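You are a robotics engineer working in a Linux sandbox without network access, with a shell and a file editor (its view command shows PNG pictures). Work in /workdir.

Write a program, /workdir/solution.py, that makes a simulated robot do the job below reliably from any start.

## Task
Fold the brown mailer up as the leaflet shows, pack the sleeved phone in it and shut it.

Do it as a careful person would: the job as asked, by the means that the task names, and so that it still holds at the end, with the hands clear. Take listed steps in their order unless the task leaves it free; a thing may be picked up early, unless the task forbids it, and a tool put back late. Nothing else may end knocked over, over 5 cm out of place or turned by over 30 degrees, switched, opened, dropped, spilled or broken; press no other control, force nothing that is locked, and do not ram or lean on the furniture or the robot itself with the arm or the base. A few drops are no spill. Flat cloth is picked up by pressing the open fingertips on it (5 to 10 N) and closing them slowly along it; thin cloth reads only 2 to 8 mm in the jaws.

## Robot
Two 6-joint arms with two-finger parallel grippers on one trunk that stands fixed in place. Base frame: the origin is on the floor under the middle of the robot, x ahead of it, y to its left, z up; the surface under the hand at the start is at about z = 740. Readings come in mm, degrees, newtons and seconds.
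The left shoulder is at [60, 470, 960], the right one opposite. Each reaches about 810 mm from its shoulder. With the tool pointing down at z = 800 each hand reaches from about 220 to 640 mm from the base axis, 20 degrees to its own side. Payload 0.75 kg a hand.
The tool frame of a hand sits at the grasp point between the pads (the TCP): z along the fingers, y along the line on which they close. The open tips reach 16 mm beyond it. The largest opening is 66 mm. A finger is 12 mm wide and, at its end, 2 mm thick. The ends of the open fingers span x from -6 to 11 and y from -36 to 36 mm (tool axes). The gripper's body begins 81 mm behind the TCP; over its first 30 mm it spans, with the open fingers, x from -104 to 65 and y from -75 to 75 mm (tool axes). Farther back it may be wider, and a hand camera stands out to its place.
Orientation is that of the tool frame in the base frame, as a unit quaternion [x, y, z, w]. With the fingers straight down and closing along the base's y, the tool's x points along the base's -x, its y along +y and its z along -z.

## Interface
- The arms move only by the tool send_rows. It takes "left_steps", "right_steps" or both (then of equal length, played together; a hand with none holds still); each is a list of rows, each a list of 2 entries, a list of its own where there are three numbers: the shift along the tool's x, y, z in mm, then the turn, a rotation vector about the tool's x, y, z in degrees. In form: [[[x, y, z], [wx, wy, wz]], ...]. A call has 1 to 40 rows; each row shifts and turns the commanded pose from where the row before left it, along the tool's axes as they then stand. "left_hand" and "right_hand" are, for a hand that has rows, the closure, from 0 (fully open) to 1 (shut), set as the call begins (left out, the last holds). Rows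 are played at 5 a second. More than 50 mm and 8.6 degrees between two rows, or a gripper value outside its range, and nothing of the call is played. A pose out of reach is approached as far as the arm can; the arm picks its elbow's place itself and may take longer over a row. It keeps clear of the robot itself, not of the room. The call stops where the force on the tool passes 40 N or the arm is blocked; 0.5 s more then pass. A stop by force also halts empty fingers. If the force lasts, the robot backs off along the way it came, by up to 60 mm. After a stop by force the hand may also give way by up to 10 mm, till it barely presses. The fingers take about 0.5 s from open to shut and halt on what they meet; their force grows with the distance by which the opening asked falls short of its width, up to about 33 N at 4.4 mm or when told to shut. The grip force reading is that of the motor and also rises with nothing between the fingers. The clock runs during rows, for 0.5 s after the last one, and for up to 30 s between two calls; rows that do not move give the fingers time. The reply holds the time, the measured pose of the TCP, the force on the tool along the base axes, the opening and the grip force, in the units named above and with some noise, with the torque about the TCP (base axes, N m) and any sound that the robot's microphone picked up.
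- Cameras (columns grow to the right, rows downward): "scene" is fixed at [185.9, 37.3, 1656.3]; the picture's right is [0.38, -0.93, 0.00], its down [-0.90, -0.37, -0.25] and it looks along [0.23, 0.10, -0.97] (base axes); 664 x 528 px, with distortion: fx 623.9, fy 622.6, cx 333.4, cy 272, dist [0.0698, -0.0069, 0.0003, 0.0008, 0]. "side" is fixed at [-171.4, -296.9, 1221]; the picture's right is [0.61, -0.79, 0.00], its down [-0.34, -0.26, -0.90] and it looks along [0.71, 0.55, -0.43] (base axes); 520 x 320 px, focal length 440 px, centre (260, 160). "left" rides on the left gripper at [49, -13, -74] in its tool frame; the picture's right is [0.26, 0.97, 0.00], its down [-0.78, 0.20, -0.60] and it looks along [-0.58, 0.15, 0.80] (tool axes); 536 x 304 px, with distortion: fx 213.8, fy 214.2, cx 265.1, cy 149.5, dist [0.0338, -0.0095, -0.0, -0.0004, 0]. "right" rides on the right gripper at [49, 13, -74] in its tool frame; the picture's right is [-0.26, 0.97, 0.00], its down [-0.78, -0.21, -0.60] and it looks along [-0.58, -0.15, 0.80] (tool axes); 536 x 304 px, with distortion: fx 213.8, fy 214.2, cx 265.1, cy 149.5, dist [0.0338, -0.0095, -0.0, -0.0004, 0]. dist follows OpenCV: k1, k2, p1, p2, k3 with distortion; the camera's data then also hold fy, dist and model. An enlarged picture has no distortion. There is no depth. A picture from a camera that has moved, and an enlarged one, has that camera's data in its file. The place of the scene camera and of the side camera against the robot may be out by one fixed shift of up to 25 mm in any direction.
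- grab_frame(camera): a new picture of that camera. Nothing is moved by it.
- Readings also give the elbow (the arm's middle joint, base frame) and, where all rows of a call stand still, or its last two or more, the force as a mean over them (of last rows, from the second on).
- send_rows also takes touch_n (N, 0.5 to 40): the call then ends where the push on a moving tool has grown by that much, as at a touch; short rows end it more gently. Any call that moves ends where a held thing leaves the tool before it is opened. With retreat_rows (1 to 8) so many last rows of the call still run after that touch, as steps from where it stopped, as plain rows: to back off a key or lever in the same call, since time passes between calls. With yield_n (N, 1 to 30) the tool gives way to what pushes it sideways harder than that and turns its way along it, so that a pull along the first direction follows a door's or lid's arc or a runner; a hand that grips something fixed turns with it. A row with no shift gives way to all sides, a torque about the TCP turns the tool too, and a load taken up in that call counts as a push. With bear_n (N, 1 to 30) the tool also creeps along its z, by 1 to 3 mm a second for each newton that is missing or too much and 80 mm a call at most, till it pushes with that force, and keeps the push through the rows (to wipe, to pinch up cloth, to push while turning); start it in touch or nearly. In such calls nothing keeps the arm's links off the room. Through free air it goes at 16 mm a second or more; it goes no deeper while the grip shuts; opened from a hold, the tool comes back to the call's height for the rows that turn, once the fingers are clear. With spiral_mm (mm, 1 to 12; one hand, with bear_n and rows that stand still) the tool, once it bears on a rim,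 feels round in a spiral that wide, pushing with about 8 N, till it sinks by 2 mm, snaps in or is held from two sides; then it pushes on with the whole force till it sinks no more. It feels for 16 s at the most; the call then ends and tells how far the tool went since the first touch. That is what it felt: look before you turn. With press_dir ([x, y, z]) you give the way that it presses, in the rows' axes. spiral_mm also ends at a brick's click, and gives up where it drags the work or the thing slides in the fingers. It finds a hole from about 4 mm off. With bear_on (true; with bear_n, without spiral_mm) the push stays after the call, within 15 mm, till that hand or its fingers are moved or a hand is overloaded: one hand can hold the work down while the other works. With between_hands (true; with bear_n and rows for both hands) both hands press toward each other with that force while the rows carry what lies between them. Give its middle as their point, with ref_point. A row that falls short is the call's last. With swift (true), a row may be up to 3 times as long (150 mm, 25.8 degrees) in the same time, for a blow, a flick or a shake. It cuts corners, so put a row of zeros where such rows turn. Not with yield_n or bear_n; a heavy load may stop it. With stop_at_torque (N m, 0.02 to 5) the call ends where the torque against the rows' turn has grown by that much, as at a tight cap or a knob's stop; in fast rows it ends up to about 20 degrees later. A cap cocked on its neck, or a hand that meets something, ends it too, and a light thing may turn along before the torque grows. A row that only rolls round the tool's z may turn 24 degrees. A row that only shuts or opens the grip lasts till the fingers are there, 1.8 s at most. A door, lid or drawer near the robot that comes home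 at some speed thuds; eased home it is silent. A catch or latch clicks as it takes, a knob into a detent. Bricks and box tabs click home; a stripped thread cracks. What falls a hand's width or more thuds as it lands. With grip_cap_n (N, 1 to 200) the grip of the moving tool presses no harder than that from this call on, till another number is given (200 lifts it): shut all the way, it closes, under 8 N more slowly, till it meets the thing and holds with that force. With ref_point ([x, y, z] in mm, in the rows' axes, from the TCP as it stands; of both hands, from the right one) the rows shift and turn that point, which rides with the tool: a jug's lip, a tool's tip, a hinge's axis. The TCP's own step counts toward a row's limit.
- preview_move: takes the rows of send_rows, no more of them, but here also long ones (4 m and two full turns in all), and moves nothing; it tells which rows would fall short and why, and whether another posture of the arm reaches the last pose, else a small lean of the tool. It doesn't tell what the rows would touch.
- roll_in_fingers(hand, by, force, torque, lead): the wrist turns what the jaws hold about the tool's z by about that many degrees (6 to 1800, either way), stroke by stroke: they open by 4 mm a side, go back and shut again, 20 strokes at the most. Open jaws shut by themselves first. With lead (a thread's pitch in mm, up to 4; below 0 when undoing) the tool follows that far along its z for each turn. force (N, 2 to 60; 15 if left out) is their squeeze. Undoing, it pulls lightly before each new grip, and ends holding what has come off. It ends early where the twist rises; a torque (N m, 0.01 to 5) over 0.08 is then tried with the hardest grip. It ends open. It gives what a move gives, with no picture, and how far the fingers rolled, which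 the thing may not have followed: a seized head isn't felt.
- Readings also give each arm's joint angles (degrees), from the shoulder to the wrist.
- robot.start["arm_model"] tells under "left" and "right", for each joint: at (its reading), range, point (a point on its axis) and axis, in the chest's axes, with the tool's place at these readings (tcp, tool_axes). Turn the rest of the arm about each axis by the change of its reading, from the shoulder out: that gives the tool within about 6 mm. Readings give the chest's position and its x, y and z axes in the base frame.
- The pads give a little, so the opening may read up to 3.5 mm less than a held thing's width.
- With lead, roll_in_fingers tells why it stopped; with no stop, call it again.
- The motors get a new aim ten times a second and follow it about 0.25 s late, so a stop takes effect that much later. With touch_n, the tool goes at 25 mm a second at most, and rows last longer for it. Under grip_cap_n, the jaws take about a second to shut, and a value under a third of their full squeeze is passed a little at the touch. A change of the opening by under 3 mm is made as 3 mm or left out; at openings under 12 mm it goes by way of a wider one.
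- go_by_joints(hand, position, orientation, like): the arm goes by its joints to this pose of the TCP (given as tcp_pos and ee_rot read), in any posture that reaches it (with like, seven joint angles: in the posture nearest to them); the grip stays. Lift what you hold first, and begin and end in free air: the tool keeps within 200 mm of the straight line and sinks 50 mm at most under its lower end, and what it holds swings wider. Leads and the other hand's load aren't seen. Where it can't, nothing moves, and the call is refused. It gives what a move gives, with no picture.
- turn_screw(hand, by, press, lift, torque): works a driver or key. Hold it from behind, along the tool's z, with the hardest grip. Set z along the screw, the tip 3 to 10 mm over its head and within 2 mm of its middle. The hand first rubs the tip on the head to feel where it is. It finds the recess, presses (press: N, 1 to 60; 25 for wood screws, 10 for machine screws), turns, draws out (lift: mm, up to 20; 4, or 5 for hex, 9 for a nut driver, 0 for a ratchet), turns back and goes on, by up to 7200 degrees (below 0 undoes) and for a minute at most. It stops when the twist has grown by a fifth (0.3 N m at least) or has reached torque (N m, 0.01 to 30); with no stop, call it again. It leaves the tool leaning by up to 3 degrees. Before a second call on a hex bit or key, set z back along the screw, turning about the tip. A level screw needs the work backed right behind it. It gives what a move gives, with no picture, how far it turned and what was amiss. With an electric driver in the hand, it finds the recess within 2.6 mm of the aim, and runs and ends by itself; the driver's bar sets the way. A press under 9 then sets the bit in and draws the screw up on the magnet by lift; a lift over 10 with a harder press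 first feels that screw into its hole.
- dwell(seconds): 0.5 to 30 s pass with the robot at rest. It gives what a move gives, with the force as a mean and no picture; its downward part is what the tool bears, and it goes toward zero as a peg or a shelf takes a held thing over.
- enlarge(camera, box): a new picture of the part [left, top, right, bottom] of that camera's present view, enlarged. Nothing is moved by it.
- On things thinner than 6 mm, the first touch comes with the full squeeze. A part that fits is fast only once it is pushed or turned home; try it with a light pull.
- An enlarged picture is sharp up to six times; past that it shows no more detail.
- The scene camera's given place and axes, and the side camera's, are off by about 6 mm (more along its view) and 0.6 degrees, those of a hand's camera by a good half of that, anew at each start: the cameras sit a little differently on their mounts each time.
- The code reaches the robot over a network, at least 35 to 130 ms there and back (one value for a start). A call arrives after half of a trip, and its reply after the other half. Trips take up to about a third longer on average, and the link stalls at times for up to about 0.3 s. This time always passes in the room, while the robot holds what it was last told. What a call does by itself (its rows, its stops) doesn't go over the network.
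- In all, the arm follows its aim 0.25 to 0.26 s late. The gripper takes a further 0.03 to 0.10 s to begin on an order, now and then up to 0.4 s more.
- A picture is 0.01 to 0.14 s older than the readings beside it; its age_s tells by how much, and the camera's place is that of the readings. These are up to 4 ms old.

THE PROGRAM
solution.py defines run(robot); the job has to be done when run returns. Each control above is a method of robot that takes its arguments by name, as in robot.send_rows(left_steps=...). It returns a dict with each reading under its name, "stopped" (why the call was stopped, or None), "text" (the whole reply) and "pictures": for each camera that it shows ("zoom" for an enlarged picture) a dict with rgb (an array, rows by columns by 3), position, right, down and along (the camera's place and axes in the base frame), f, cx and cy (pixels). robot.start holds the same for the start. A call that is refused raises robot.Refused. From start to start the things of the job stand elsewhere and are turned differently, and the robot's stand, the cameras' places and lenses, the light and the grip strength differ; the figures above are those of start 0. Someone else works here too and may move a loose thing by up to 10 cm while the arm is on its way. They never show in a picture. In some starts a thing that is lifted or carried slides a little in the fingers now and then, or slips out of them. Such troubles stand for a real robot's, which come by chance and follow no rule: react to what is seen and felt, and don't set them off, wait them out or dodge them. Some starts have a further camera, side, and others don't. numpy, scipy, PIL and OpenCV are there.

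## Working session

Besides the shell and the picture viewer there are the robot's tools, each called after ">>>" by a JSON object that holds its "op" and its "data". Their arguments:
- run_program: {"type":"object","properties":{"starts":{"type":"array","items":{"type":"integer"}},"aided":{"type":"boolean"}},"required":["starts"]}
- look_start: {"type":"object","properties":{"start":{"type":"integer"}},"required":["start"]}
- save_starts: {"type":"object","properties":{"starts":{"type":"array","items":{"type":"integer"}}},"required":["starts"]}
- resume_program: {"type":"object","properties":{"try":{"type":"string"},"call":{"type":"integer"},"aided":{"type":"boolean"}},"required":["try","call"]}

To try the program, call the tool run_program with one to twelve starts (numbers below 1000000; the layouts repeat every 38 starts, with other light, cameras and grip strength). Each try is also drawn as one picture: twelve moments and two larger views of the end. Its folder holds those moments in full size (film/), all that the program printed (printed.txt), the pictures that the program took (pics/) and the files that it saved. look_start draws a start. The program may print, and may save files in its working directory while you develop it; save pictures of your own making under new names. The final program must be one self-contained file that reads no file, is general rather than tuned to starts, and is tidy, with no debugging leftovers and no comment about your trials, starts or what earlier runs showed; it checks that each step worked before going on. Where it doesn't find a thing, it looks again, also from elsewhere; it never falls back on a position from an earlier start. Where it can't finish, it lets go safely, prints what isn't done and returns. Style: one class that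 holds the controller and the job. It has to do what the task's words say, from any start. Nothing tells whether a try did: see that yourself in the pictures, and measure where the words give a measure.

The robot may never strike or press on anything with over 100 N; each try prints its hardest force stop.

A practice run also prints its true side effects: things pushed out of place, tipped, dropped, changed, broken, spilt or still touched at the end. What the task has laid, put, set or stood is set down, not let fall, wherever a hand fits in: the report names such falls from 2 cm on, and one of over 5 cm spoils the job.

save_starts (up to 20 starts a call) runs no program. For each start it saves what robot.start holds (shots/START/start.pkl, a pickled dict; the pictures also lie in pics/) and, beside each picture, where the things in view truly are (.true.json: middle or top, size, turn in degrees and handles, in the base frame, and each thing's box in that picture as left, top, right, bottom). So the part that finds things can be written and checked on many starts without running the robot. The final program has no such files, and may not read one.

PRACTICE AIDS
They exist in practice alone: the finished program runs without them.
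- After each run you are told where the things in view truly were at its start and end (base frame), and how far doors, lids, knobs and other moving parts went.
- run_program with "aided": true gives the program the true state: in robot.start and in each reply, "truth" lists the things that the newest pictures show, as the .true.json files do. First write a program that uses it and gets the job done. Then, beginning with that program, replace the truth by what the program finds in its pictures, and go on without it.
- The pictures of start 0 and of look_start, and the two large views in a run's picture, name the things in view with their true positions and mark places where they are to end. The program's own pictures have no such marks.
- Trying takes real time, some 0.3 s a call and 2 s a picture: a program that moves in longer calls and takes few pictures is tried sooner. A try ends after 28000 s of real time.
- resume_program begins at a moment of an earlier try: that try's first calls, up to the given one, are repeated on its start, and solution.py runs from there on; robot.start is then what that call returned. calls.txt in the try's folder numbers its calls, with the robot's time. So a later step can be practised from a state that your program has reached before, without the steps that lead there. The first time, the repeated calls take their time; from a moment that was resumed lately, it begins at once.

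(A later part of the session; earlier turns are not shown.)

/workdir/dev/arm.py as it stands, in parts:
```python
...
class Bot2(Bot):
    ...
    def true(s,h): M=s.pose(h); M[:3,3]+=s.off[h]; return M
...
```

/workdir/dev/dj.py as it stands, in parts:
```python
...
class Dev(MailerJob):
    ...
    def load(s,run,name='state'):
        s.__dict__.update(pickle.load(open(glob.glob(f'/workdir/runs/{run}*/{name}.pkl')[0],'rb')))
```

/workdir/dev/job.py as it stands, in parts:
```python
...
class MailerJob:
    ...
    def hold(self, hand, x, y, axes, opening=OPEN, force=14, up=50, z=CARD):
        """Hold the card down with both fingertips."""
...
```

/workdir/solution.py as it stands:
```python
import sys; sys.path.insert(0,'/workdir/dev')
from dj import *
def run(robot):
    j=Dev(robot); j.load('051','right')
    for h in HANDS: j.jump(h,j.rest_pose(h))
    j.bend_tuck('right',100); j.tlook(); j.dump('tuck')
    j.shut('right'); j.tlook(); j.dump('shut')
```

```bash
cd /workdir; cat dev/dj.py dev/dry.py dev/t1.py
```

```text
"""dev wrapper round the assembled job"""
import glob,pickle,numpy as np
src=''.join(open(f).read() for f in sorted(glob.glob('/workdir/src/[a-y]_*.py'))); open('/workdir/dev/job.py','w').write(src)
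from job import *
np.set_printoptions(precision=1,suppress=True,linewidth=220)
NM={'front wall':'front','back wall':'back','lid':'lid','tuck flap':'tuck'}
for h in HANDS: NM.update({f'{h} {a}':f'{h} {b}' for a,b in {'outer wall':'outer','wall top':'top','inner wall':'inner','front ear':'front ear','back ear':'back ear','lid wing':'wing'}.items()})
SH=lambda n:''.join(w[0].upper() if w in HANDS else w[0]+'e' if w in('front','back') and 'ear' in n else '' if w=='ear' else w for w in n.split())
def fit_truth(T):
    A=[];B=[]
    if 'brown mailer' not in T: return None
    A.append((0,0)); B.append(T['brown mailer']['centre'][:2]); y0=T['brown mailer']['yaw']
    for k,p in (('front wall',(0,-54)),('back wall',(0,54)),('left outer wall',(-93.2,0)),('right outer wall',(93.2,0))):
        if 'brown mailer '+k in T: A.append(p); B.append(T['brown mailer '+k]['pivot'][:2])
    A=np.c_[np.array(A,float),np.zeros(len(A))]; B=np.array(B)
    x=least_squares(lambda x:np.r_[(apply(on_table(*x),A)[:,:2]-B).ravel(),x[2]-y0],[*B[0],y0]).x
    return on_table(*x)
class Spy:
    def __init__(s,r): s.r=r
    def __getattr__(s,n):
        f=getattr(s.r,n)
        if not callable(f) or n=='Refused': return f
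        def g(**k):
            r=f(**k)
            if r.get('stopped'): print('STOP',r['stopped'][:70])
            if r.get("heard"): print("HEARD",r["heard"])
            return r
        return g
class Dev(MailerJob):
    quiet=False
    def truth(s,*cams):
        T={}
        for c in cams:
            for t in s.robot.grab_frame(camera=c).get('truth',[]): T[t['name']]=t
        return T,{NM[k[13:]]:t['now'] for k,t in T.items() if k[13:] in NM}
    def dbg(s,tag,hand=None,cams=None):
        if s.quiet: return
        T,a=s.truth(*(cams or ([hand] if hand else ['scene']))); m=T.get('brown mailer',{}); o=''
        if hand:
            Mi=inv(s.box); w=s.reply[hand+'_opening']; c=s.contact[hand]; c=np.array([c[0],np.sign(c[1])*w/2,c[2]])
            o=f"pt {apply(Mi@s.where(hand),c)} err {apply(Mi@s.where(hand),TIP)-apply(Mi@s.wanted(hand),TIP)} w {w} g {s.reply[hand+'_gripper_force']} F {s.reply[hand+'_ft_force']@s.box[:3,:3]} oF {s.reply[OTHER[hand]+'_ft_force']@s.box[:3,:3]}"
        last=getattr(s,'_a',{}); print(tag,o,{SH(k):v for k,v in a.items() if abs(v-last.get(k,0))>1.2},*([m['centre'],m['yaw'],m['tilt']] if m else [])); s._a={**last,**{k:v for k,v in a.items() if abs(v-last.get(k,0))>1.2}}
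    def __init__(s,robot): super().__init__(Spy(robot))
    def play(s,h,path,*a,**k):
        super().play(h,path,*a,**k)
        if not isinstance(s.robot.r,type): open('log.txt','a').write(' '.join(f'{v:.3f}' for v in np.r_[SIDE[h],s.goal[h],s.heading[h],s.force[h],s.joints(h)-s.goal[h],s.reply[h+'_ft_force'],getattr(s,'bias',{h:np.zeros(6)})[h]])+'\n')
    def tlook(s,*cams):
        T,a=s.truth('scene',*cams); s.T=T; b=fit_truth(T); s.box=s.box if b is None else b; s.angle.update(a)
        print('LOOK',s.box[:2,3],round(yaw_of(s.box),1),{SH(k):v for k,v in s.angle.items() if abs(v)>1})
    def dump(s,name='state'):
        pickle.dump({a:v for a,v in s.__dict__.items() if a not in('robot','reply')},open(name+'.pkl','wb')); s.robot.dwell(seconds=.5); print('DUMP',name)
    def load(s,run,name='state'):
        s.__dict__.update(pickle.load(open(glob.glob(f'/workdir/runs/{run}*/{name}.pkl')[0],'rb')))
"""offline dry run: reach and clearances"""
from dj import *
from scipy.spatial import cKDTree
def _loft(secs,step):
    P=[]
    for (s0,*a),(s1,*b) in zip(secs,secs[1:]):
        for t in np.linspace(0,1,max(2,int((s1-s0)/step)+1)):
            x0,x1,y0,y1=np.array(a)*(1-t)+np.array(b)*t; z=16-(s0+(s1-s0)*t)
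            xs=np.linspace(x0,x1,max(2,int((x1-x0)/step)+1)); ys=np.linspace(y0,y1,max(2,int((y1-y0)/step)+1))
            P+=[(x,y,z) for i,x in enumerate(xs) for j,y in enumerate(ys) if t in(0,1) or i in(0,len(xs)-1) or j in(0,len(ys)-1)]
    return np.array(P)
FING=_loft([(0,-2.5,9.5,0,2),(52,-20,17,3.2,25),(80,-30,22,5,31),(97,-30,25,5,31)],4)
def _body(g):
    return np.vstack([_loft(s,9) for s in ([(97,-35,25,-75,75),(125,-35,25,-75,75)],[(125,-30,30,-30,30),(216,-30,30,-30,30)],[(105,-104,-60,-23,23),(160,-104,-60,-23,23)],
      [(130,-60,-30,-15,15),(170,-60,-30,-15,15)],[(90,42,65,-13*g-12,-13*g+12),(115,25,65,-13*g-12,-13*g+12)])])
BODY={h:_body(SIDE[h]) for h in HANDS}
def fingers(w): return np.vstack([FING+[0,w/2,0],(FING+[0,w/2,0])*[1,-1,1]])
def poly_dist(P,o):
    a=np.array(o,float); b=np.roll(a,-1,0); e=b-a; keep=(e*e).sum(1)>1e-9; a=a[keep]; e=e[keep]; b=b[keep]
    d=P[:,None,:2]-a; t=np.clip((d*e).sum(2)/(e*e).sum(1),0,1); r=np.linalg.norm(d-t[...,None]*e,axis=2).min(1)
    y=P[:,None,1]; ins=(((a[:,1]>y)!=(b[:,1]>y))&(d[...,0]<e[:,0]*d[...,1]/np.where(e[:,1]==0,1e-9,e[:,1]))).sum(1)%2==1
    return np.hypot(np.where(ins,0,r),np.maximum(0,abs(P[:,2]-1.4)-1.4))
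def panels_dist(P,F,skip=(),far=30):
    best=(far,'')
    for n,(_,_,_,o) in PANELS.items():
        if n in skip: continue
        L=apply(inv(F[n]),P); o=np.array(o); m=(abs(L[:,2])<best[0]+3)&(L[:,:2]>o.min(0)-best[0]).all(1)&(L[:,:2]<o.max(0)+best[0]).all(1)
        if m.any():
            d=poly_dist(L[m],o).min()
            if d<best[0]: best=(d,n)
    return best
def cloud(h,M,w):
    f=fingers(w); b=apply(M,BODY[h])
    try:
        q=joints_for(h,M); F=links(h,q); arm=np.linspace(F[2][:3,3],F[4][:3,3],16); b=np.vstack([b,arm-[0,0,25],arm+[0,25,0],arm-[0,25,0]])
    except Trouble: q=None
    return apply(M,f[f[:,2]<10]),b,q
def report(h,M,w,box,ang,skip=()):
    F=panel_frames(box,ang); f,b,q=cloud(h,M,w); A=np.vstack([f,b])
    flat=tuple(n for n in PANELS if F[n][2,2]>.999 and abs(F[n][2,3]-TABLE)<2)
    slab=np.hypot(np.maximum(0,A[:,0]-170),np.maximum(0,np.maximum(A[:,2]-833,785-A[:,2]))).min()
    return dict(f=panels_dist(f,F,tuple(skip)+flat),b=panels_dist(b,F),tab=b[:,2].min()-740,slab=slab,q=q,xmax=A[:,0].max())
def apart(Ml,wl,Mr,wr):
    a=np.vstack(cloud('left',Ml,wl)[:2]); b=np.vstack(cloud('right',Mr,wr)[:2]); return cKDTree(a).query(b,distance_upper_bound=99)[0].min().clip(0,99)
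def show(r): return f"fing {r['f'][0]:.0f} {SH(r['f'][1])} body {r['b'][0]:.0f} {SH(r['b'][1])} tab {r['tab']:.0f} slab {r['slab']:.0f} xmax {r['xmax']:.0f} q {None if r['q'] is None else np.round(r['q']).astype(int).tolist()}"
class Dry(Dev):
    skip=(); quiet=True; every=2
    def __init__(s,box,angle={}):
        s._g={h:joints_for(h,s.rest_pose(h)) for h in HANDS}; s.goal={}
        class R: start={h+'_opening':66 for h in HANDS}
        super().__init__(R); s.box=box; s.angle.update(angle); s.worst={}; s.rows=0
    def read_pose(s,h): return tool_pose(h,s.goal.get(h,s._g[h]))
    def commands(s,h,path,forces=None):
        o=OTHER[h]
        for q in list(path)[::-s.every]:
            M=tool_pose(h,q); r=report(h,M,s.opening[h],s.box,s.angle,s.skip)
            for k,v in (('fing',r['f']),('body',r['b']),('tab',(r['tab'],'')),('slab',(r['slab'],'')),('-x',(-r['xmax'],'')),('lee',(leeway(q),f'j{1+np.argmin(np.minimum(q-JOINT_RANGE[:,0],JOINT_RANGE[:,1]-q))}')),
                ('hands',(apart(*((M,s.opening[h],s.wanted(o),s.opening[o]) if h=='left' else (s.wanted(o),s.opening[o],M,s.opening[h]))),''))):
                if k not in s.worst or v[0]<s.worst[k][0]: s.worst[k]=(v[0],h[0]+':'+SH(v[1]))
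        s.rows+=len(path); return super().commands(h,path,forces)
    def send(s,c,**k):
        for h in HANDS: s.reply[h+'_opening']=s.opening[h]
    def jump(s,h,M): s.goal[h]=s.solve(h,M)
    def wait(s,t): s.rows+=5*t
    def dbg(s,tag,*a,**k): s.mark(tag)
    def mark(s,tag=''):
        if s.worst: print(f'{tag:10}',' | '.join(f'{k} {v:.0f} {n}' for k,(v,n) in s.worst.items()),f'| t {s.rows/5:.0f}')
        s.worst={}
from dry import *
A={'front':89,'back':88,'lid':5,'tuck':9,**{f'{h} {e}':90 for h in HANDS for e in('front ear','back ear','outer','top','inner','wing')}}
for xc in (330,370):
    j=Dry(on_table(xc,-15,-90),A); j.every=1; j.dbg=lambda *a:0
    j.skip=('tuck',); j.bend_tuck('right',100); j.mark('tuck'); j.angle['tuck']=57
    j.skip=(); hold=j.hold
    def h2(*a,**k): j.mark('lower'); j.angle.update(lid=58,tuck=72); j.skip=('tuck',); hold(*a,**k); j.mark('hold'); j.angle.update(lid=90,tuck=90)
    j.hold=h2; j.shut('right'); j.mark('shut')
```

>>> {"op": "resume_program", "data": {"try": "051_start25", "call": 686, "aided": true}}

```text
start 25: the program ran to its end; ended at 1377 s after 75 calls; force stops 0; side effects: rb tray was pushed out of place; picture: runs/053_start25/film.png
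truly, at the start (base frame, mm): brown mailer middle [374.0, 25.0, 741.0], turned -91.0 degrees; sleeved phone middle [375.0, -280.0, 756.0], turned -137.0 degrees; brown mailer inside top [378.0, 25.0, 743.0], turned -91.0 degrees; brown mailer right inner wall middle [370.0, -142.0, 741.0], turned to 0.0 degrees (shut 90.0, open 0.0); brown mailer right wall top middle [371.0, -117.0, 741.0], turned to 0.0 degrees (shut 90.0, open 0.0); blue parts tray middle [375.0, -280.0, 745.0], turned -137.0 degrees; brown mailer right outer wall middle [371.0, -91.0, 741.0], turned to 0.0 degrees (shut 90.0, open 0.0); brown mailer right front ear middle [296.0, -86.0, 741.0], turned to -0.0 degrees (shut 90.0, open 0.0); brown mailer right back ear middle [446.0, -90.0, 741.0], turned to 0.0 degrees (shut 90.0, open 0.0); brown mailer front wall middle [298.0, 27.0, 741.0], turned to 0.0 degrees (shut 90.0, open 0.0); brown mailer left front ear middle [301.0, 140.0, 741.0], turned to -0.0 degrees (shut 90.0, open 0.0); brown mailer left outer wall middle [377.0, 141.0, 741.0], turned to 0.0 degrees (shut 90.0, open 0.0); brown mailer left wall top middle [377.0, 167.0, 741.0], turned to 0.0 degrees (shut 90.0, open 0.0); brown mailer right lid wing middle [525.0, -76.0, 741.0], turned to 0.0 degrees (shut 90.0, open 0.0); brown mailer left inner wall middle [378.0, 192.0, 741.0], turned to 0.0 degrees (shut 90.0, open 0.0); brown mailer back wall middle [451.0, 23.0, 741.0], turned to -0.0 degrees (shut 90.0, open 0.0)
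truly, at the end (base frame, mm): brown mailer middle [386.0, -13.0, 741.0], turned -90.0 degrees; sleeved phone middle [387.0, -14.0, 755.0], turned -1.0 degrees; brown mailer inside top [390.0, -13.0, 743.0], turned -90.0 degrees; blue parts tray middle [359.0, -341.0, 745.0], turned -129.0 degrees; brown mailer right wall top middle [387.0, -103.0, 787.0], turned to 83.5 degrees (shut 90.0, open 0.0); brown mailer right outer wall middle [387.0, -106.0, 764.0], turned to 89.4 degrees (shut 90.0, open 0.0); brown mailer left wall top middle [386.0, 77.0, 787.0], turned to 87.5 degrees (shut 90.0, open 0.0); brown mailer right lid wing middle [386.0, -95.0, 768.0], turned to 88.5 degrees (shut 90.0, open 0.0); brown mailer left outer wall middle [386.0, 81.0, 764.0], turned to 89.4 degrees (shut 90.0, open 0.0); brown mailer left inner wall middle [386.0, 74.0, 765.0], turned to 91.6 degrees (shut 90.0, open 0.0); brown mailer left lid wing middle [385.0, 70.0, 768.0], turned to 88.5 degrees (shut 90.0, open 0.0); brown mailer front wall middle [332.0, -13.0, 764.0], turned to 88.9 degrees (shut 90.0, open 0.0); brown mailer tuck flap middle [335.0, -13.0, 763.0], turned to 88.5 degrees (shut 90.0, open 0.0); brown mailer lid middle [387.0, -13.0, 784.0], turned to 90.9 degrees (shut 90.0, open 0.0); brown mailer back wall middle [440.0, -13.0, 764.0], turned to 91.6 degrees (shut 90.0, open 0.0)
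truly, parts that move: brown mailer right inner wall turns from 90 (shut) to 0 (open) degrees: 0 at the start, 0 to 95.4 on the way, 95.4 at the end; brown mailer right wall top turns from 90 (shut) to 0 (open) degrees: 0 at the start, 0 to 83.6 on the way, 83.5 at the end; brown mailer right outer wall turns from 90 (shut) to 0 (open) degrees: 0 at the start, 0 to 89.4 on the way, 89.4 at the end; brown mailer right front ear turns from 90 (shut) to 0 (open) degrees: -0 at the start, -0 to -0 on the way, -0 at the end; brown mailer right back ear turns from 90 (shut) to 0 (open) degrees: 0 at the start, 0 to 0 on the way, 0 at the end; brown mailer front wall turns from 90 (shut) to 0 (open) degrees: 0 at the start, 0 to 89.7 on the way, 88.9 at the end; brown mailer left front ear turns from 90 (shut) to 0 (open) degrees: -0 at the start, -0 to 89.4 on the way, 89.4 at the end; brown mailer left outer wall turns from 90 (shut) to 0 (open) degrees: 0 at the start, 0 to 89.4 on the way, 89.4 at the end
F [-10.    8.5   2.4] oF [ 0.3 -1.  -0.1] {'lid': 13.4} [388.0, -15.0, 741.0] -90.0 0
bend pt [ -0.1 -24.2 132.1] err [0.9 2.3 1.2] w 39.9 g 0.0 F [-7.8  5.1  2.8] oF [-0.5 -0.2  0.5] {'tuck': 63.5, 'lid': 33.7} [387.0, -14.0, 741.0] -90.0 0
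bend pt [ -0.1 -50.3  97.1] err [ 0.8 -0.  -2. ] w 40.0 g 0.1 F [ 3.9 -2.5  3.9] oF [-0.2 -0.3 -0.9] {'lid': 56.0, 'Rwing': 87.0} [387.0, -13.0, 741.0] -90.0 0
backed pt [-31.4  51.5  46. ] err [-2.1  0.9 -3.4] w 0.0 g 25.5 F [ 4.3  5.9 14.5] oF [ 2.9 -2.3  2.5] {} [387.0, -13.0, 741.0] -90.0 0
bend pt [ -0.2 -50.9  91.3] err [-0.3 -3.   1. ] w 40.5 g 1.2 F [-1.5 -4.1  5.9] oF [ 4.7  8.1 16.4] {'tuck': 73.9, 'lid': 58.1} [387.0, -13.0, 741.0] -90.0 0
bend pt [ -0.5 -50.2  79.2] err [-0.7 -6.  -1.7] w 40.9 g 2.8 F [ 3.5 -9.2  6.4] oF [ 5.3  8.6 16.9] {'tuck': 93.1, 'lid': 63.3} [387.0, -13.0, 741.0] -90.0 0
bend pt [ -0.6 -47.7  74.6] err [-1.3 -8.2 -2.7] w 41.2 g 4.2 F [  9.  -13.5   5.1] oF [ 5.9  7.6 16.5] {'tuck': 107.9, 'lid': 65.4} [387.0, -13.0, 741.0] -90.0 0
bend pt [ -0.9 -45.   69.9] err [-1.8 -7.5 -1.2] w 41.2 g 4.2 F [-8.1 -4.   1.8] oF [ 5.2  8.1 16.1] {'tuck': 121.0, 'lid': 68.6} [387.0, -12.0, 742.0] -90.0 0
bend pt [ -0.7 -46.9  58.6] err [-2.3 -7.2 -1.4] w 41.2 g 4.1 F [-7.4 -5.5  1. ] oF [ 4.9  7.1 15.7] {'lid': 75.1} [387.0, -12.0, 742.0] -90.0 0
bend pt [ -0.5 -48.1  52.3] err [-2.5 -5.8 -0.5] w 40.9 g 3.9 F [-5.3 -4.4  1.6] oF [ 3.9  6.6 15.8] {'tuck': 117.0, 'lid': 78.5} [387.0, -12.0, 741.0] -90.0 0
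bend pt [  3.  -27.4  64.3] err [ 3.1 -2.8 -6.5] w 40.0 g 0.1 F [-4.8  2.8 -2.9] oF [ 2.7  4.8 17.3] {'tuck': 97.8} [387.0, -12.0, 741.0] -90.0 0
bend pt [  1.  -26.1  61.2] err [ 3.2 -0.8 -2.9] w 40.0 g 0.5 F [-0.3  1.3  4.9] oF [ 2.8  5.2 16.4] {} [387.0, -12.0, 741.0] -90.0 0
bend pt [ -0.  -27.   48.8] err [ 2.7  0.1 -2.6] w 40.2 g 0.8 F [-0.4  0.7  4.8] oF [ 2.7  4.4 17.8] {'tuck': 91.4, 'lid': 88.1, 'Rwing': 88.4} [387.0, -12.0, 741.0] -90.0 0
pressed pt [  1.3 -28.4  44.9] err [ 1.5 -1.6 -4. ] w 40.6 g 2.5 F [-6.2  3.3 10.8] oF [ 3.1  5.7 15.8] {'tuck': 88.6, 'lid': 90.8} [387.0, -12.0, 741.0] -90.0 0
shut pt [  1.5 -28.6  44.8] err [ 1.9 -1.9 -4.2] w 40.9 g 3.1 F [-2.2  1.6 13. ] oF [-1.1 -1.6 -0.3] {} [387.0, -12.0, 741.0] -90.0 0
LOOK [386.2 -13. ] -89.8 {'front': 88.9, 'back': 91.6, 'lid': 90.9, 'tuck': 88.5, 'Louter': 89.4, 'Ltop': 87.5, 'Linner': 91.6, 'Lfe': 89.4, 'Lbe': 89.4, 'Lwing': 88.5, 'Router': 89.4, 'Rtop': 83.5, 'Rinner': 95.4, 'Rfe': 89.4, 'Rbe': 89.4, 'Rwing': 88.5}
DUMP shut
```

View /workdir/runs/053_start25/film.png

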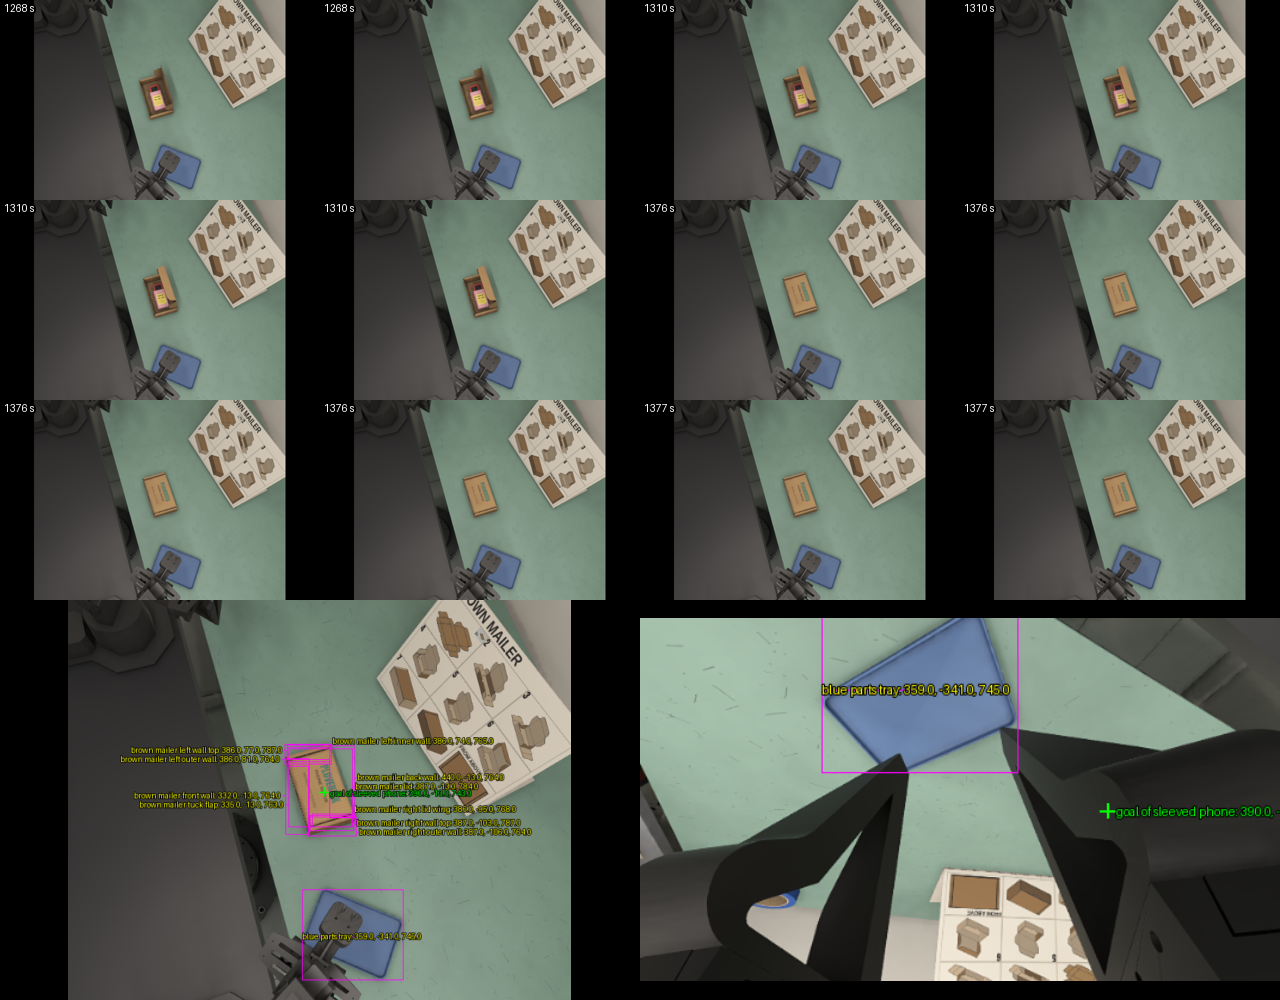

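```bash
cd /workdir; cat runs/053_start25/printed.txt | cut -c1-230; cat runs/053_start25/calls.txt | tail -5; ls runs/053_start25 runs/053_start25/film
```

```text
bend pt [ 48.7  21.  202.7] err [ 1.5  1.  -1.2] w 0.0 g 24.8 F [-2.   5.5  2.2] oF [-2.4 -1.6  0.3] {'tuck': 10.6, 'lid': 10.6} [366.0, -18.0, 741.0] -90.0 0
bend pt [ 47.5  11.1 199.1] err [1.2 1.8 3.3] w 0.0 g 25.3 F [ 2.7 -0.1 11.6] oF [-1.  -2.6 -0.5] {'tuck': 16.3, 'lid': 13.0, 'back': 90.6} [366.0, -16.0, 741.0] -90.0 0
bend pt [ 45.4   7.7 195.3] err [-1.  -0.2 12. ] w 0.0 g 25.1 F [ 7.1 -7.5 14.7] oF [-0.9 -1.6 -0.2] {'tuck': 22.7, 'lid': 14.8} [369.0, -14.0, 742.0] -91.0 0
bend pt [ 46.1  10.4 167.9] err [-1.5 -3.   0. ] w 0.0 g 25.6 F [ 2.3 -6.1  8. ] oF [-1.  -0.7  0.2] {'tuck': 75.6} [388.0, -15.0, 742.0] -90.0 0
bend pt [ 46.5  20.  164.8] err [-1.9 -2.9  2.3] w 0.0 g 25.4 F [ 3.2 -6.1 11.2] oF [-1.4 -1.  -0.2] {'tuck': 96.3, 'lid': 10.4} [388.0, -15.0, 742.0] -90.0 1
held pt [ 46.7  21.7 166.7] err [-2.4 -1.4  3.9] w 0.0 g 25.3 F [-1.  -1.6  4.3] oF [-0.8 -2.1 -1.3] {'tuck': 92.9, 'lid': 8.5} [388.0, -15.0, 742.0] -90.0 0
off pt [ 47.5   7.3 212.1] err [ 0.3 -1.2 -3.5] w 0.0 g 25.4 F [ 0.7 -2.1 -3.8] oF [ 0.7 -0.9 -0.4] {'tuck': 54.3, 'lid': 5.9} [388.0, -15.0, 741.0] -90.0 0
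LOOK [387.7 -15.3] -90.3 {'front': 89.6, 'back': 87.9, 'lid': 5.9, 'tuck': 54.3, 'Louter': 89.4, 'Ltop': 87.5, 'Linner': 91.6, 'Lfe': 89.4, 'Lbe': 89.4, 'Lwing': 88.5, 'Router': 89.4, 'Rtop': 83.6, 'Rinner': 95.4, 'Rfe': 89.4, 'Rb
DUMP tuck
bend pt [  1.4  12.6 156.4] err [1.4 2.8 0.6] w 39.8 g 0.1 F [-10.    8.5   2.4] oF [ 0.3 -1.  -0.1] {'lid': 13.4} [388.0, -15.0, 741.0] -90.0 0
bend pt [ -0.1 -24.2 132.1] err [0.9 2.3 1.2] w 39.9 g 0.0 F [-7.8  5.1  2.8] oF [-0.5 -0.2  0.5] {'tuck': 63.5, 'lid': 33.7} [387.0, -14.0, 741.0] -90.0 0
bend pt [ -0.1 -50.3  97.1] err [ 0.8 -0.  -2. ] w 40.0 g 0.1 F [ 3.9 -2.5  3.9] oF [-0.2 -0.3 -0.9] {'lid': 56.0, 'Rwing': 87.0} [387.0, -13.0, 741.0] -90.0 0
backed pt [-31.4  51.5  46. ] err [-2.1  0.9 -3.4] w 0.0 g 25.5 F [ 4.3  5.9 14.5] oF [ 2.9 -2.3  2.5] {} [387.0, -13.0, 741.0] -90.0 0
bend pt [ -0.2 -50.9  91.3] err [-0.3 -3.   1. ] w 40.5 g 1.2 F [-1.5 -4.1  5.9] oF [ 4.7  8.1 16.4] {'tuck': 73.9, 'lid': 58.1} [387.0, -13.0, 741.0] -90.0 0
bend pt [ -0.5 -50.2  79.2] err [-0.7 -6.  -1.7] w 40.9 g 2.8 F [ 3.5 -9.2  6.4] oF [ 5.3  8.6 16.9] {'tuck': 93.1, 'lid': 63.3} [387.0, -13.0, 741.0] -90.0 0
bend pt [ -0.6 -47.7  74.6] err [-1.3 -8.2 -2.7] w 41.2 g 4.2 F [  9.  -13.5   5.1] oF [ 5.9  7.6 16.5] {'tuck': 107.9, 'lid': 65.4} [387.0, -13.0, 741.0] -90.0 0
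bend pt [ -0.9 -45.   69.9] err [-1.8 -7.5 -1.2] w 41.2 g 4.2 F [-8.1 -4.   1.8] oF [ 5.2  8.1 16.1] {'tuck': 121.0, 'lid': 68.6} [387.0, -12.0, 742.0] -90.0 0
bend pt [ -0.7 -46.9  58.6] err [-2.3 -7.2 -1.4] w 41.2 g 4.1 F [-7.4 -5.5  1. ] oF [ 4.9  7.1 15.7] {'lid': 75.1} [387.0, -12.0, 742.0] -90.0 0
bend pt [ -0.5 -48.1  52.3] err [-2.5 -5.8 -0.5] w 40.9 g 3.9 F [-5.3 -4.4  1.6] oF [ 3.9  6.6 15.8] {'tuck': 117.0, 'lid': 78.5} [387.0, -12.0, 741.0] -90.0 0
bend pt [  3.  -27.4  64.3] err [ 3.1 -2.8 -6.5] w 40.0 g 0.1 F [-4.8  2.8 -2.9] oF [ 2.7  4.8 17.3] {'tuck': 97.8} [387.0, -12.0, 741.0] -90.0 0
bend pt [  1.  -26.1  61.2] err [ 3.2 -0.8 -2.9] w 40.0 g 0.5 F [-0.3  1.3  4.9] oF [ 2.8  5.2 16.4] {} [387.0, -12.0, 741.0] -90.0 0
bend pt [ -0.  -27.   48.8] err [ 2.7  0.1 -2.6] w 40.2 g 0.8 F [-0.4  0.7  4.8] oF [ 2.7  4.4 17.8] {'tuck': 91.4, 'lid': 88.1, 'Rwing': 88.4} [387.0, -12.0, 741.0] -90.0 0
pressed pt [  1.3 -28.4  44.9] err [ 1.5 -1.6 -4. ] w 40.6 g 2.5 F [-6.2  3.3 10.8] oF [ 3.1  5.7 15.8] {'tuck': 88.6, 'lid': 90.8} [387.0, -12.0, 741.0] -90.0 0
shut pt [  1.5 -28.6  44.8] err [ 1.9 -1.9 -4.2] w 40.9 g 3.1 F [-2.2  1.6 13. ] oF [-1.1 -1.6 -0.3] {} [387.0, -12.0, 741.0] -90.0 0
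LOOK [386.2 -13. ] -89.8 {'front': 88.9, 'back': 91.6, 'lid': 90.9, 'tuck': 88.5, 'Louter': 89.4, 'Ltop': 87.5, 'Linner': 91.6, 'Lfe': 89.4, 'Lbe': 89.4, 'Lwing': 88.5, 'Router': 89.4, 'Rtop': 83.5, 'Rinner': 95.4, 'Rfe': 89.4, 'R
DUMP shut
757 1371.9 s send_rows
758 1375.3 s send_rows
759 1376.1 s go_by_joints
760 1376.1 s grab_frame
761 1377.2 s dwell
runs/053_start25:
calls.txt
film
film.png
log.txt
pics
printed.txt
shut.pkl
solution.py
tuck.pkl

runs/053_start25/film:
00_1268s.png
01_1268s.png
02_1310s.png
03_1310s.png
04_1310s.png
05_1310s.png
06_1376s.png
07_1376s.png
08_1376s.png
09_1376s.png
10_1377s.png
11_1377s.png
```

```bash
cd /workdir
for d in runs/04[4-9]* runs/05*; do echo $d $(stat -c %y $d/solution.py | cut -c12-19) $(stat -c %y $d/film.png | cut -c12-19) $(wc -l < $d/calls.txt) $(tail -1 $d/calls.txt); done; cat dev/core.py | sed -n 60,128p; cat dev/pnp.py dev/exp15_survey.py
```

```text
runs/044_start25 07:21:05 00:00:00 439 439 821.0 s enlarge
runs/045_start25 07:24:11 00:00:00 447 447 828.2 s dwell
runs/046_start25 07:26:05 00:00:00 441 441 824.3 s dwell
runs/047_start25 07:27:24 00:00:00 466 466 863.8 s dwell
runs/048_start25 07:29:06 00:00:00 508 508 949.2 s send_rows
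runs/049_start25 07:33:17 00:00:00 530 530 997.0 s send_rows
runs/050_start25 07:35:54 00:00:00 594 594 1105.9 s dwell
runs/051_start25 07:45:05 00:00:00 686 686 1269.3 s dwell
runs/052_start25 07:51:32 00:00:00 759 759 1375.3 s dwell
runs/053_start25 07:57:52 00:00:00 761 761 1377.2 s dwell
            for h,d in D.items():
                w=vr(d[:3,:3])/k
                rows[h]+=[[(rv(w*j).T@d[:3,3]/k).tolist(),w.tolist()] for j in range(k)]
        for i in range(0,len(rows[h]),40):
            s.r=r=s.robot.send_rows(**{h+'_steps':rows[h][i:i+40] for h in qs},**{h+'_hand':closure(w) for h,w in grip.items()},**kw)
            odd={k:v for k,v in r.items() if not k.startswith(('left_','right_','chest','left joints allow','right joints allow')) and k not in('time_s','text','pictures','stopped','truth','stops so far')}
            if odd: print('!!',odd)
            if r['stopped'] or any('reach' in k for k in odd):
                print('STOPPED',r['stopped'],[r[h+'_ft_force'] for h in SIDES])
                for h in SIDES: s.sync(h)
                raise Short('stopped')
        for h in qs: s.cmd[h]=C[h][-1]
        return r
    def sync(s,h): s.cmd[h]=meas(s.r,h); s.q[h]=s.qm(h); s.force[h]=np.zeros(3)
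    def follow(s,paths,grip={},force={},hold=0,**kw):
        return s.run({h:s.solve(h,list(p)+[p[-1]]*hold) for h,p in paths.items()},grip,force,**kw)
    def mv(s,mm=20,deg=6,hold=1,grip={},force={},kw={},**tg):
        return s.follow({h:lerp(s.want(h),M,mm,deg) for h,M in tg.items()},grip,force,hold,**kw)
    def swing(s,grip={},hold=1,**tg):
        qs={}
        for h,M in tg.items():
            q=M if M.ndim==1 else min((q for q in iks(h,M) if within(q)),key=lambda q:abs(q-s.q[h]).sum())
            n=max(1,math.ceil(abs(q-s.q[h]).max()/6)); qs[h]=[s.q[h]+(q-s.q[h])*k/n for k in range(1,n+1)]+[q]*hold
        return s.run(qs,grip)
    def rest(s,h,n=3,grip=None,force=None,**kw):
        return s.run({h:[s.q[h]]*n},{} if grip is None else {h:grip},{} if force is None else {h:force},**kw)
    def fix(s,pic,h):
        if h not in SIDES: return pic
        q=near(h,cam_T(pic)@inv(XC[h]),q6(s.r,h)); return dict(with_T(pic,fk(h,q+s.dq[h])@s.X[h]),q=q)
    def shot(s,h):
        r=s.robot.grab_frame(camera=h); s.note(r); return s.fix(r['pictures'][h],h)
    def zoom(s,h,box):
        r=s.robot.enlarge(camera=h,box=[int(b) for b in box]); s.note(r); return r['pictures']['zoom']
    def zoom_at(s,P,mm,cam='scene'):
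        pic=s.cams[cam]; H,W=pic['rgb'].shape[:2]; u,v=project(pic,P)[0]; h=mm/2*pic['f']/((np.array(P)-pic['position'])@pic['along']); w=h*W/H
        return s.zoom(cam,[max(0,u-w),max(0,v-h),min(W,u+w),min(H,v+h)])
    def ang(s,*cams):
        s.truth={}
        for c in cams: s.shot(c)
        return {NAMES[k[13:]]:t['now'] for k,t in s.truth.items() if k[13:] in NAMES and abs(t['now'])>.25}
    def box(s):
        m=s.truth['brown mailer']; return T([*m['centre'][:2],740],Rz(m['yaw']))
    def view(s,h,M):
        pic=s.shot(h); C,n,res=pnp(pic,M)
        if n>50: s.views.append((h,pic['q'],inv(M)@C))
        return n,round(res,2)
    def adjust(s,M,prior=(30,30,5)):
        def f(x):
            r=[]; Mb=M@T([x[24],x[25],0],Rz(x[26]))
            for h,q,C in s.views:
                y=x[:12] if h=='left' else x[12:24]
                Cm=fk(h,q+y[:6])@XC[h]@T(y[6:9],rv(y[9:])); Ct=Mb@C
                r+=list(app(Ct,[0,0,110])-app(Cm,[0,0,110]))+list(vr(Ct[:3,:3]@Cm[:3,:3].T)*2)
            return np.r_[r,.4*x/np.array(([.5,.7,.7,2,2,2]+[2.5]*3+[.3]*3)*2+list(prior))]
        o=least_squares(f,np.zeros(27)); x=o.x; print('cal',o.fun[:-27].std().round(2),np.round(x,2).tolist())
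        for h,y in (('left',x[:12]),('right',x[12:24])):
            s.q[h]=s.q[h]+y[:6]-s.dq[h]; s.dq[h]=y[:6]; s.X[h]=XC[h]@T(y[6:9],rv(y[9:]))
        return M@T([x[24],x[25],0],Rz(x[26]))
    def dump(s,name='state',**k):
        pickle.dump((dict((a,v) for a,v in s.__dict__.items() if a not in('robot','log','r')),k),open(name+'.pkl','wb')); print('dump',name,'at',s.r['time_s'])
    def load(s,run,name='state'):
        import glob
        d,k=pickle.load(open(glob.glob(f'/workdir/runs/{run}*/{name}.pkl')[0],'rb')); s.__dict__.update(d); return k
def fing(g,w=66,x=3.5): return np.array([x,g*w/2,16.])
def jump(s,h,M):
    q=M if M.ndim==1 else min((q for q in iks(h,M) if within(q)),key=lambda q:abs(q-s.q[h]).sum()); C=fk(h,q-s.dq[h])
    s.r=s.robot.go_by_joints(hand=h,position=C[:3,3].tolist(),orientation=Rot.from_matrix(C[:3,:3]).as_quat().tolist(),like=np.insert(q-s.dq[h],2,0).tolist())
    s.cmd[h]=C; s.q[h]=q; s.dir[h][:]=0; s.force[h]=np.zeros(3)
Core.jump=jump
from model import *
from scipy.ndimage import map_coordinates, gaussian_filter
def flat_edges(step=3.):
    res=4; im=np.zeros((400*res,440*res),np.uint8)
    px=lambda P:(np.array(P)+[220,130])*res
    for n,(_,_,_,o) in PANELS.items(): cv2.fillPoly(im,[np.round(px(o)*16).astype(np.int32)],1,8,4)
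    P=[];N=[]
    for n,(_,_,_,o) in PANELS.items():
        o=np.array(o,float); ar=np.sum(o[:,0]*np.roll(o[:,1],-1)-o[:,1]*np.roll(o[:,0],-1))
        for a,b in zip(o,np.roll(o,-1,0)):
            L=np.linalg.norm(b-a)
            if L<4: continue
            t=(b-a)/L; nn=np.array([t[1],-t[0]])*np.sign(ar); k=max(1,int(L/step))
            for i in range(k):
                p=a+(b-a)*(i+.5)/k
                if all(im[int(px(p+nn*d)[1]),int(px(p+nn*d)[0])]==0 for d in (1,3,6)): P.append([*p,2.8]); N.append([*nn,0])
    return np.array(P),np.array(N)
EP,EN=flat_edges()
def cam_T(pic): 
    R=np.c_[pic['right'],pic['down'],pic['along']]; U,_,V=np.linalg.svd(R); return T(pic['position'],U@V)
def with_T(pic,C): return dict(pic,position=C[:3,3],right=C[:3,0],down=C[:3,1],along=C[:3,2])
def pnp(pic,M,C=None,spans=(25,15,8,4,3,3)):
    rgb=gaussian_filter(pic['rgb'].astype(np.float32),(.6,.6,0)); S=rgb.sum(2)
    br=(rgb[...,0]-rgb[...,1])/(S+30); card=(rgb[...,0]-rgb[...,2]*.3-rgb[...,1]*.7)
    H,W=S.shape; C=cam_T(pic) if C is None else C; P=app(M,EP); Pn=app(M,EP+EN*.5)
    Tn=app(M,EP+np.cross(EN,[0,0,1])*.5)
    for span in spans:
        q=with_T(pic,C); uv=project(q,P); t=project(q,Tn)-uv; n=np.c_[t[:,1],-t[:,0]]; n/=np.linalg.norm(n,axis=1)[:,None]; n*=np.sign(((project(q,Pn)-uv)*n).sum(1))[:,None]
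        d=(P-C[:3,3])@C[:3,:3]
        ok=(d[:,2]>20)&(np.hypot(d[:,0],d[:,1])<1.5*d[:,2])&(uv[:,0]>3)&(uv[:,0]<W-3)&(uv[:,1]>3)&(uv[:,1]<H-3)
        s=np.arange(-span-4,span+4.01,.5); xy=uv[ok,None]+n[ok,None]*s[None,:,None]-.5
        g=lambda im:map_coordinates(im,[xy[...,1],xy[...,0]],order=1,mode='nearest')
        c=g(card); b=g(br); br_in=b[:,:-16]; br_out=b[:,16:]; grad=(c[:,6:-10]-c[:,10:-6])*((br_in>.035)&(br_out<-.03))
        k=grad.argmax(1); good=grad.max(1)>8; i=np.arange(len(k)); kk=np.clip(k,1,grad.shape[1]-2)
        a0,a1,a2=grad[i,kk-1],grad[i,kk],grad[i,kk+1]; off=s[8:-8][k]+.5*np.clip(.5*(a0-a2)/np.minimum(a0-2*a1+a2,-1e-6),-.5,.5)
        idx=np.nonzero(ok)[0][good]; tgt=uv[idx]+n[idx]*off[good,None]
        if len(idx)<20: return None,0,9
        for it in range(4):
            f=lambda x:((project(with_T(pic,C@T(x[:3],rv(x[3:]))),P[idx])-tgt)*n[idx]).sum(1)
            r=f(np.zeros(6)); J=np.stack([(f(np.eye(6)[j]*.01)-r)/.01 for j in range(6)],1)
            w=1/(1+(r/(span/5))**2); x=-np.linalg.solve(J.T@(J*w[:,None])+np.diag([.003]*3+[.03]*3),J.T@(w*r)); C=C@T(x[:3],rv(x[3:]))
    return C,len(idx),np.median(abs(r))
import sys; sys.path.insert(0,'/workdir/dev')
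from core import *
def run(robot):
    b=Core(robot); M=b.box(); P=lambda x,y,z:app(M,[x,y,z])
    park={h:T([300,G[h]*330,960],tool(-G[h]*40,75)) for h in SIDES}
    for h in SIDES: b.jump(h,park[h])
    for h in SIDES:
        g=G[h]
        for x,y,az,el,roll,d in [(60,60,40,90,0,200),(70,20,50,85,-90,200),(60,0,0,70,0,200),(70,40,60,65,-50,200),(90,20,100,65,-30,200),(70,20,90,65,40,200),(50,20,50,70,110,200)]:
            b.swing(**{h:look_pose(h,P(-g*x,y,0),-g*az,el,g*roll,d)},hold=3); print(b.view(h,M),b.tip(h)-app(b.want(h),TIP),np.round(b.qm(h)-b.q[h],2).tolist(),b.dir[h])
        b.swing(**{h:park[h]})
    M=b.adjust(M,(.3,.3,.3))
    print(M[:3,3],vr(M[:3,:3]))
    b.dump(M=M,park=park)
```

```bash
cd /workdir; ls shots | wc -l; ls shots/25 shots/25/pics; python3 -c "
import pickle,json
s=pickle.load(open('shots/25/start.pkl','rb'))
print(s.keys())
for k,v in s['pictures'].items(): print(k,{a:(b if a!='rgb' else b.shape) for a,b in v.items()})
"; cat shots/25/pics/*scene.true.json | python3 -c "
import json,sys
for t in json.load(sys.stdin)[:8] if True else []: print(t)" 2>&1 | cut -c1-400
```

```text
38
shots/25:
pics
start.pkl

shots/25/pics:
000_left.json
000_left.png
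000_left.true.json
000_right.json
000_right.png
000_right.true.json
000_scene.json
000_scene.png
000_scene.true.json
000_side.json
000_side.png
000_side.true.json
dict_keys(['stopped', 'text', 'time_s', 'left_tcp_pos', 'left_ee_rot', 'left_ft_force', 'left_moment', 'left_opening', 'left_gripper_force', 'left_joint angles', 'left_elbow', 'right_tcp_pos', 'right_ee_rot', 'right_ft_force', 'right_moment', 'right_opening', 'right_gripper_force', 'right_joint angles', 'right_elbow', 'chest position', 'chest axes', 'pictures', 'arm_model'])
scene {'position': array([ 312. , -306.6, 1686. ]), 'right': array([ 0.9561, -0.293 ,  0.    ]), 'down': array([-0.2818, -0.9195, -0.2739]), 'along': array([ 0.0803,  0.2619, -0.9617]), 'f': 539.6, 'cx': 333.4, 'cy': 272.0, 'fy': 538.4, 'dist': array([ 0.0698, -0.0069,  0.0003,  0.0008,  0.    ]), 'model': 'radial', 'age_s': 0.059, 'rgb': (528, 664, 3)}
right {'position': array([ 322.4, -183.2, 1103.5]), 'right': array([ 0.2532,  0.9674, -0.0091]), 'down': array([ 0.7803, -0.1986,  0.593 ]), 'along': array([ 0.5719, -0.1572, -0.8051]), 'f': 213.8, 'cx': 265.1, 'cy': 149.5, 'fy': 214.2, 'dist': array([ 0.0338, -0.0095, -0.    , -0.0004,  0.    ]), 'model': 'radial', 'age_s': 0.048, 'rgb': (304, 536, 3)}
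left {'position': array([ 231.2,   60.3, 1140. ]), 'right': array([-0.2564,  0.9665,  0.0142]), 'down': array([0.7796, 0.1981, 0.594 ]), 'along': array([ 0.5713,  0.1634, -0.8043]), 'f': 213.8, 'cx': 265.1, 'cy': 149.5, 'fy': 214.2, 'dist': array([ 0.0338, -0.0095, -0.    , -0.0004,  0.    ]), 'model': 'radial', 'age_s': 0.049, 'rgb': (304, 536, 3)}
side {'position': array([ 347.2, -855.5, 1086.9]), 'right': array([ 0.9999, -0.0154,  0.    ]), 'down': array([-0.0045, -0.293 , -0.9561]), 'along': array([ 0.0147,  0.956 , -0.2931]), 'f': 439.6, 'cx': 260.0, 'cy': 160.0, 'age_s': 0.104, 'rgb': (320, 520, 3)}
Traceback (most recent call last):
  File "<string>", line 3, in <module>
    for t in json.load(sys.stdin)[:8] if True else []: print(t)
             ~~~~~~~~~~~~~~~~~~~~^^^^
KeyError: slice(None, 8, None)
```

```bash
cd /workdir; mkdir -p view; python3 -c "
import cv2,numpy as np
for k in range(2):
    ims=[]
    for i in range(k*20,min(38,k*20+20)):
        im=cv2.resize(cv2.imread(f'shots/{i}/pics/000_scene.png'),(398,317),interpolation=cv2.INTER_AREA); cv2.putText(im,str(i),(4,18),0,.7,(0,255,255),2); ims.append(im)
    while len(ims)<20: ims.append(ims[0]*0)
    cv2.imwrite(f'view/all{k}.png',np.vstack([np.hstack(ims[r*5:r*5+5]) for r in range(4)]))
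"; python3 -c "
import json
d=json.load(open('/workdir/shots/25/pics/000_scene.true.json')); print(d.keys())
for k,v in d.items():
    if isinstance(v,list):
        for t in v: print(str(t)[:260])
    else: print(k,v)
" | head -30
```

```text
dict_keys(['time_s', 'things'])
time_s 0.0
{'name': 'brown mailer', 'centre': [374.0, 25.0, 741.0], 'size': [186.0, 108.0, 3.0], 'yaw': -91.0, 'tilt': 0, 'foot_top_z': [740.0, 743.0], 'box': [278, 185, 357, 293]}
{'name': 'sleeved phone', 'centre': [375.0, -280.0, 756.0], 'size': [56.0, 126.0, 24.0], 'yaw': -137.0, 'tilt': 0, 'foot_top_z': [744.0, 768.0], 'box': [345, 369, 413, 431]}
{'name': 'brown mailer inside', 'top': [378.0, 25.0, 743.0], 'size': [142.0, 81.0], 'yaw': -91.0}
{'name': 'brown mailer right inner wall', 'centre': [370.0, -142.0, 741.0], 'handles': [[370.0, -156.0, 741.0]], 'moves': 'turns', 'axis': [-1.0, 0.02, 0.0], 'pivot': [371.0, -120.0, 741.0], 'now': 0.0, 'shut_open': [90.0, 0.0]}
{'name': 'brown mailer right wall top', 'centre': [371.0, -117.0, 741.0], 'moves': 'turns', 'axis': [-1.0, 0.02, 0.0], 'pivot': [371.0, -113.0, 741.0], 'now': 0.0, 'shut_open': [90.0, 0.0]}
{'name': 'blue parts tray', 'centre': [375.0, -280.0, 745.0], 'size': [130.0, 190.0, 11.0], 'yaw': -137.0, 'tilt': 0, 'foot_top_z': [740.0, 751.0], 'box': [333, 368, 439, 463]}
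{'name': 'brown mailer right outer wall', 'centre': [371.0, -91.0, 741.0], 'moves': 'turns', 'axis': [-1.0, 0.02, 0.0], 'pivot': [372.0, -68.0, 741.0], 'now': 0.0, 'shut_open': [90.0, 0.0], 'box': [305, 284, 341, 307]}
{'name': 'brown mailer right front ear', 'centre': [296.0, -86.0, 741.0], 'handles': [[300.0, -105.0, 741.0]], 'moves': 'turns', 'axis': [-1.0, 0.02, 0.0], 'pivot': [295.0, -63.0, 741.0], 'now': -0.0, 'shut_open': [90.0, 0.0], 'box': [281, 291, 307, 321]}
{'name': 'brown mailer right back ear', 'centre': [446.0, -90.0, 741.0], 'handles': [[442.0, -108.0, 741.0]], 'moves': 'turns', 'axis': [-1.0, 0.02, 0.0], 'pivot': [449.0, -67.0, 741.0], 'now': 0.0, 'shut_open': [90.0, 0.0]}
{'name': 'brown mailer front wall', 'centre': [298.0, 27.0, 741.0], 'moves': 'turns', 'axis': [0.02, 1.0, 0.0], 'pivot': [320.0, 26.0, 741.0], 'now': 0.0, 'shut_open': [90.0, 0.0], 'box': [256, 200, 304, 298]}
{'name': 'brown mailer left front ear', 'centre': [301.0, 140.0, 741.0], 'handles': [[306.0, 159.0, 741.0]], 'moves': 'turns', 'axis': [1.0, -0.02, 0.0], 'pivot': [299.0, 117.0, 741.0], 'now': -0.0, 'shut_open': [90.0, 0.0], 'box': [254, 178, 277, 206]}
{'name': 'brown mailer left outer wall', 'centre': [377.0, 141.0, 741.0], 'moves': 'turns', 'axis': [1.0, -0.02, 0.0], 'pivot': [376.0, 118.0, 741.0], 'now': 0.0, 'shut_open': [90.0, 0.0], 'box': [272, 164, 334, 200]}
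{'name': 'brown mailer left wall top', 'centre': [377.0, 167.0, 741.0], 'moves': 'turns', 'axis': [1.0, -0.02, 0.0], 'pivot': [377.0, 163.0, 741.0], 'now': 0.0, 'shut_open': [90.0, 0.0], 'box': [273, 162, 326, 178]}
{'name': 'brown mailer right lid wing', 'centre': [525.0, -76.0, 741.0], 'handles': [[537.0, -89.0, 741.0]], 'moves': 'turns', 'axis': [-1.0, 0.02, 0.0], 'pivot': [522.0, -60.0, 741.0], 'now': 0.0, 'shut_open': [90.0, 0.0], 'box': [399, 251, 436, 276]}
{'name': 'brown mailer left inner wall', 'centre': [378.0, 192.0, 741.0], 'handles': [[378.0, 206.0, 741.0]], 'moves': 'turns', 'axis': [1.0, -0.02, 0.0], 'pivot': [377.0, 170.0, 741.0], 'now': 0.0, 'shut_open': [90.0, 0.0], 'box': [269, 142, 325, 175]}
{'name': 'brown mailer back wall', 'centre': [451.0, 23.0, 741.0], 'moves': 'turns', 'axis': [-0.02, -1.0, 0.0], 'pivot': [428.0, 24.0, 741.0], 'now': -0.0, 'shut_open': [90.0, 0.0], 'box': [334, 181, 376, 259]}
```

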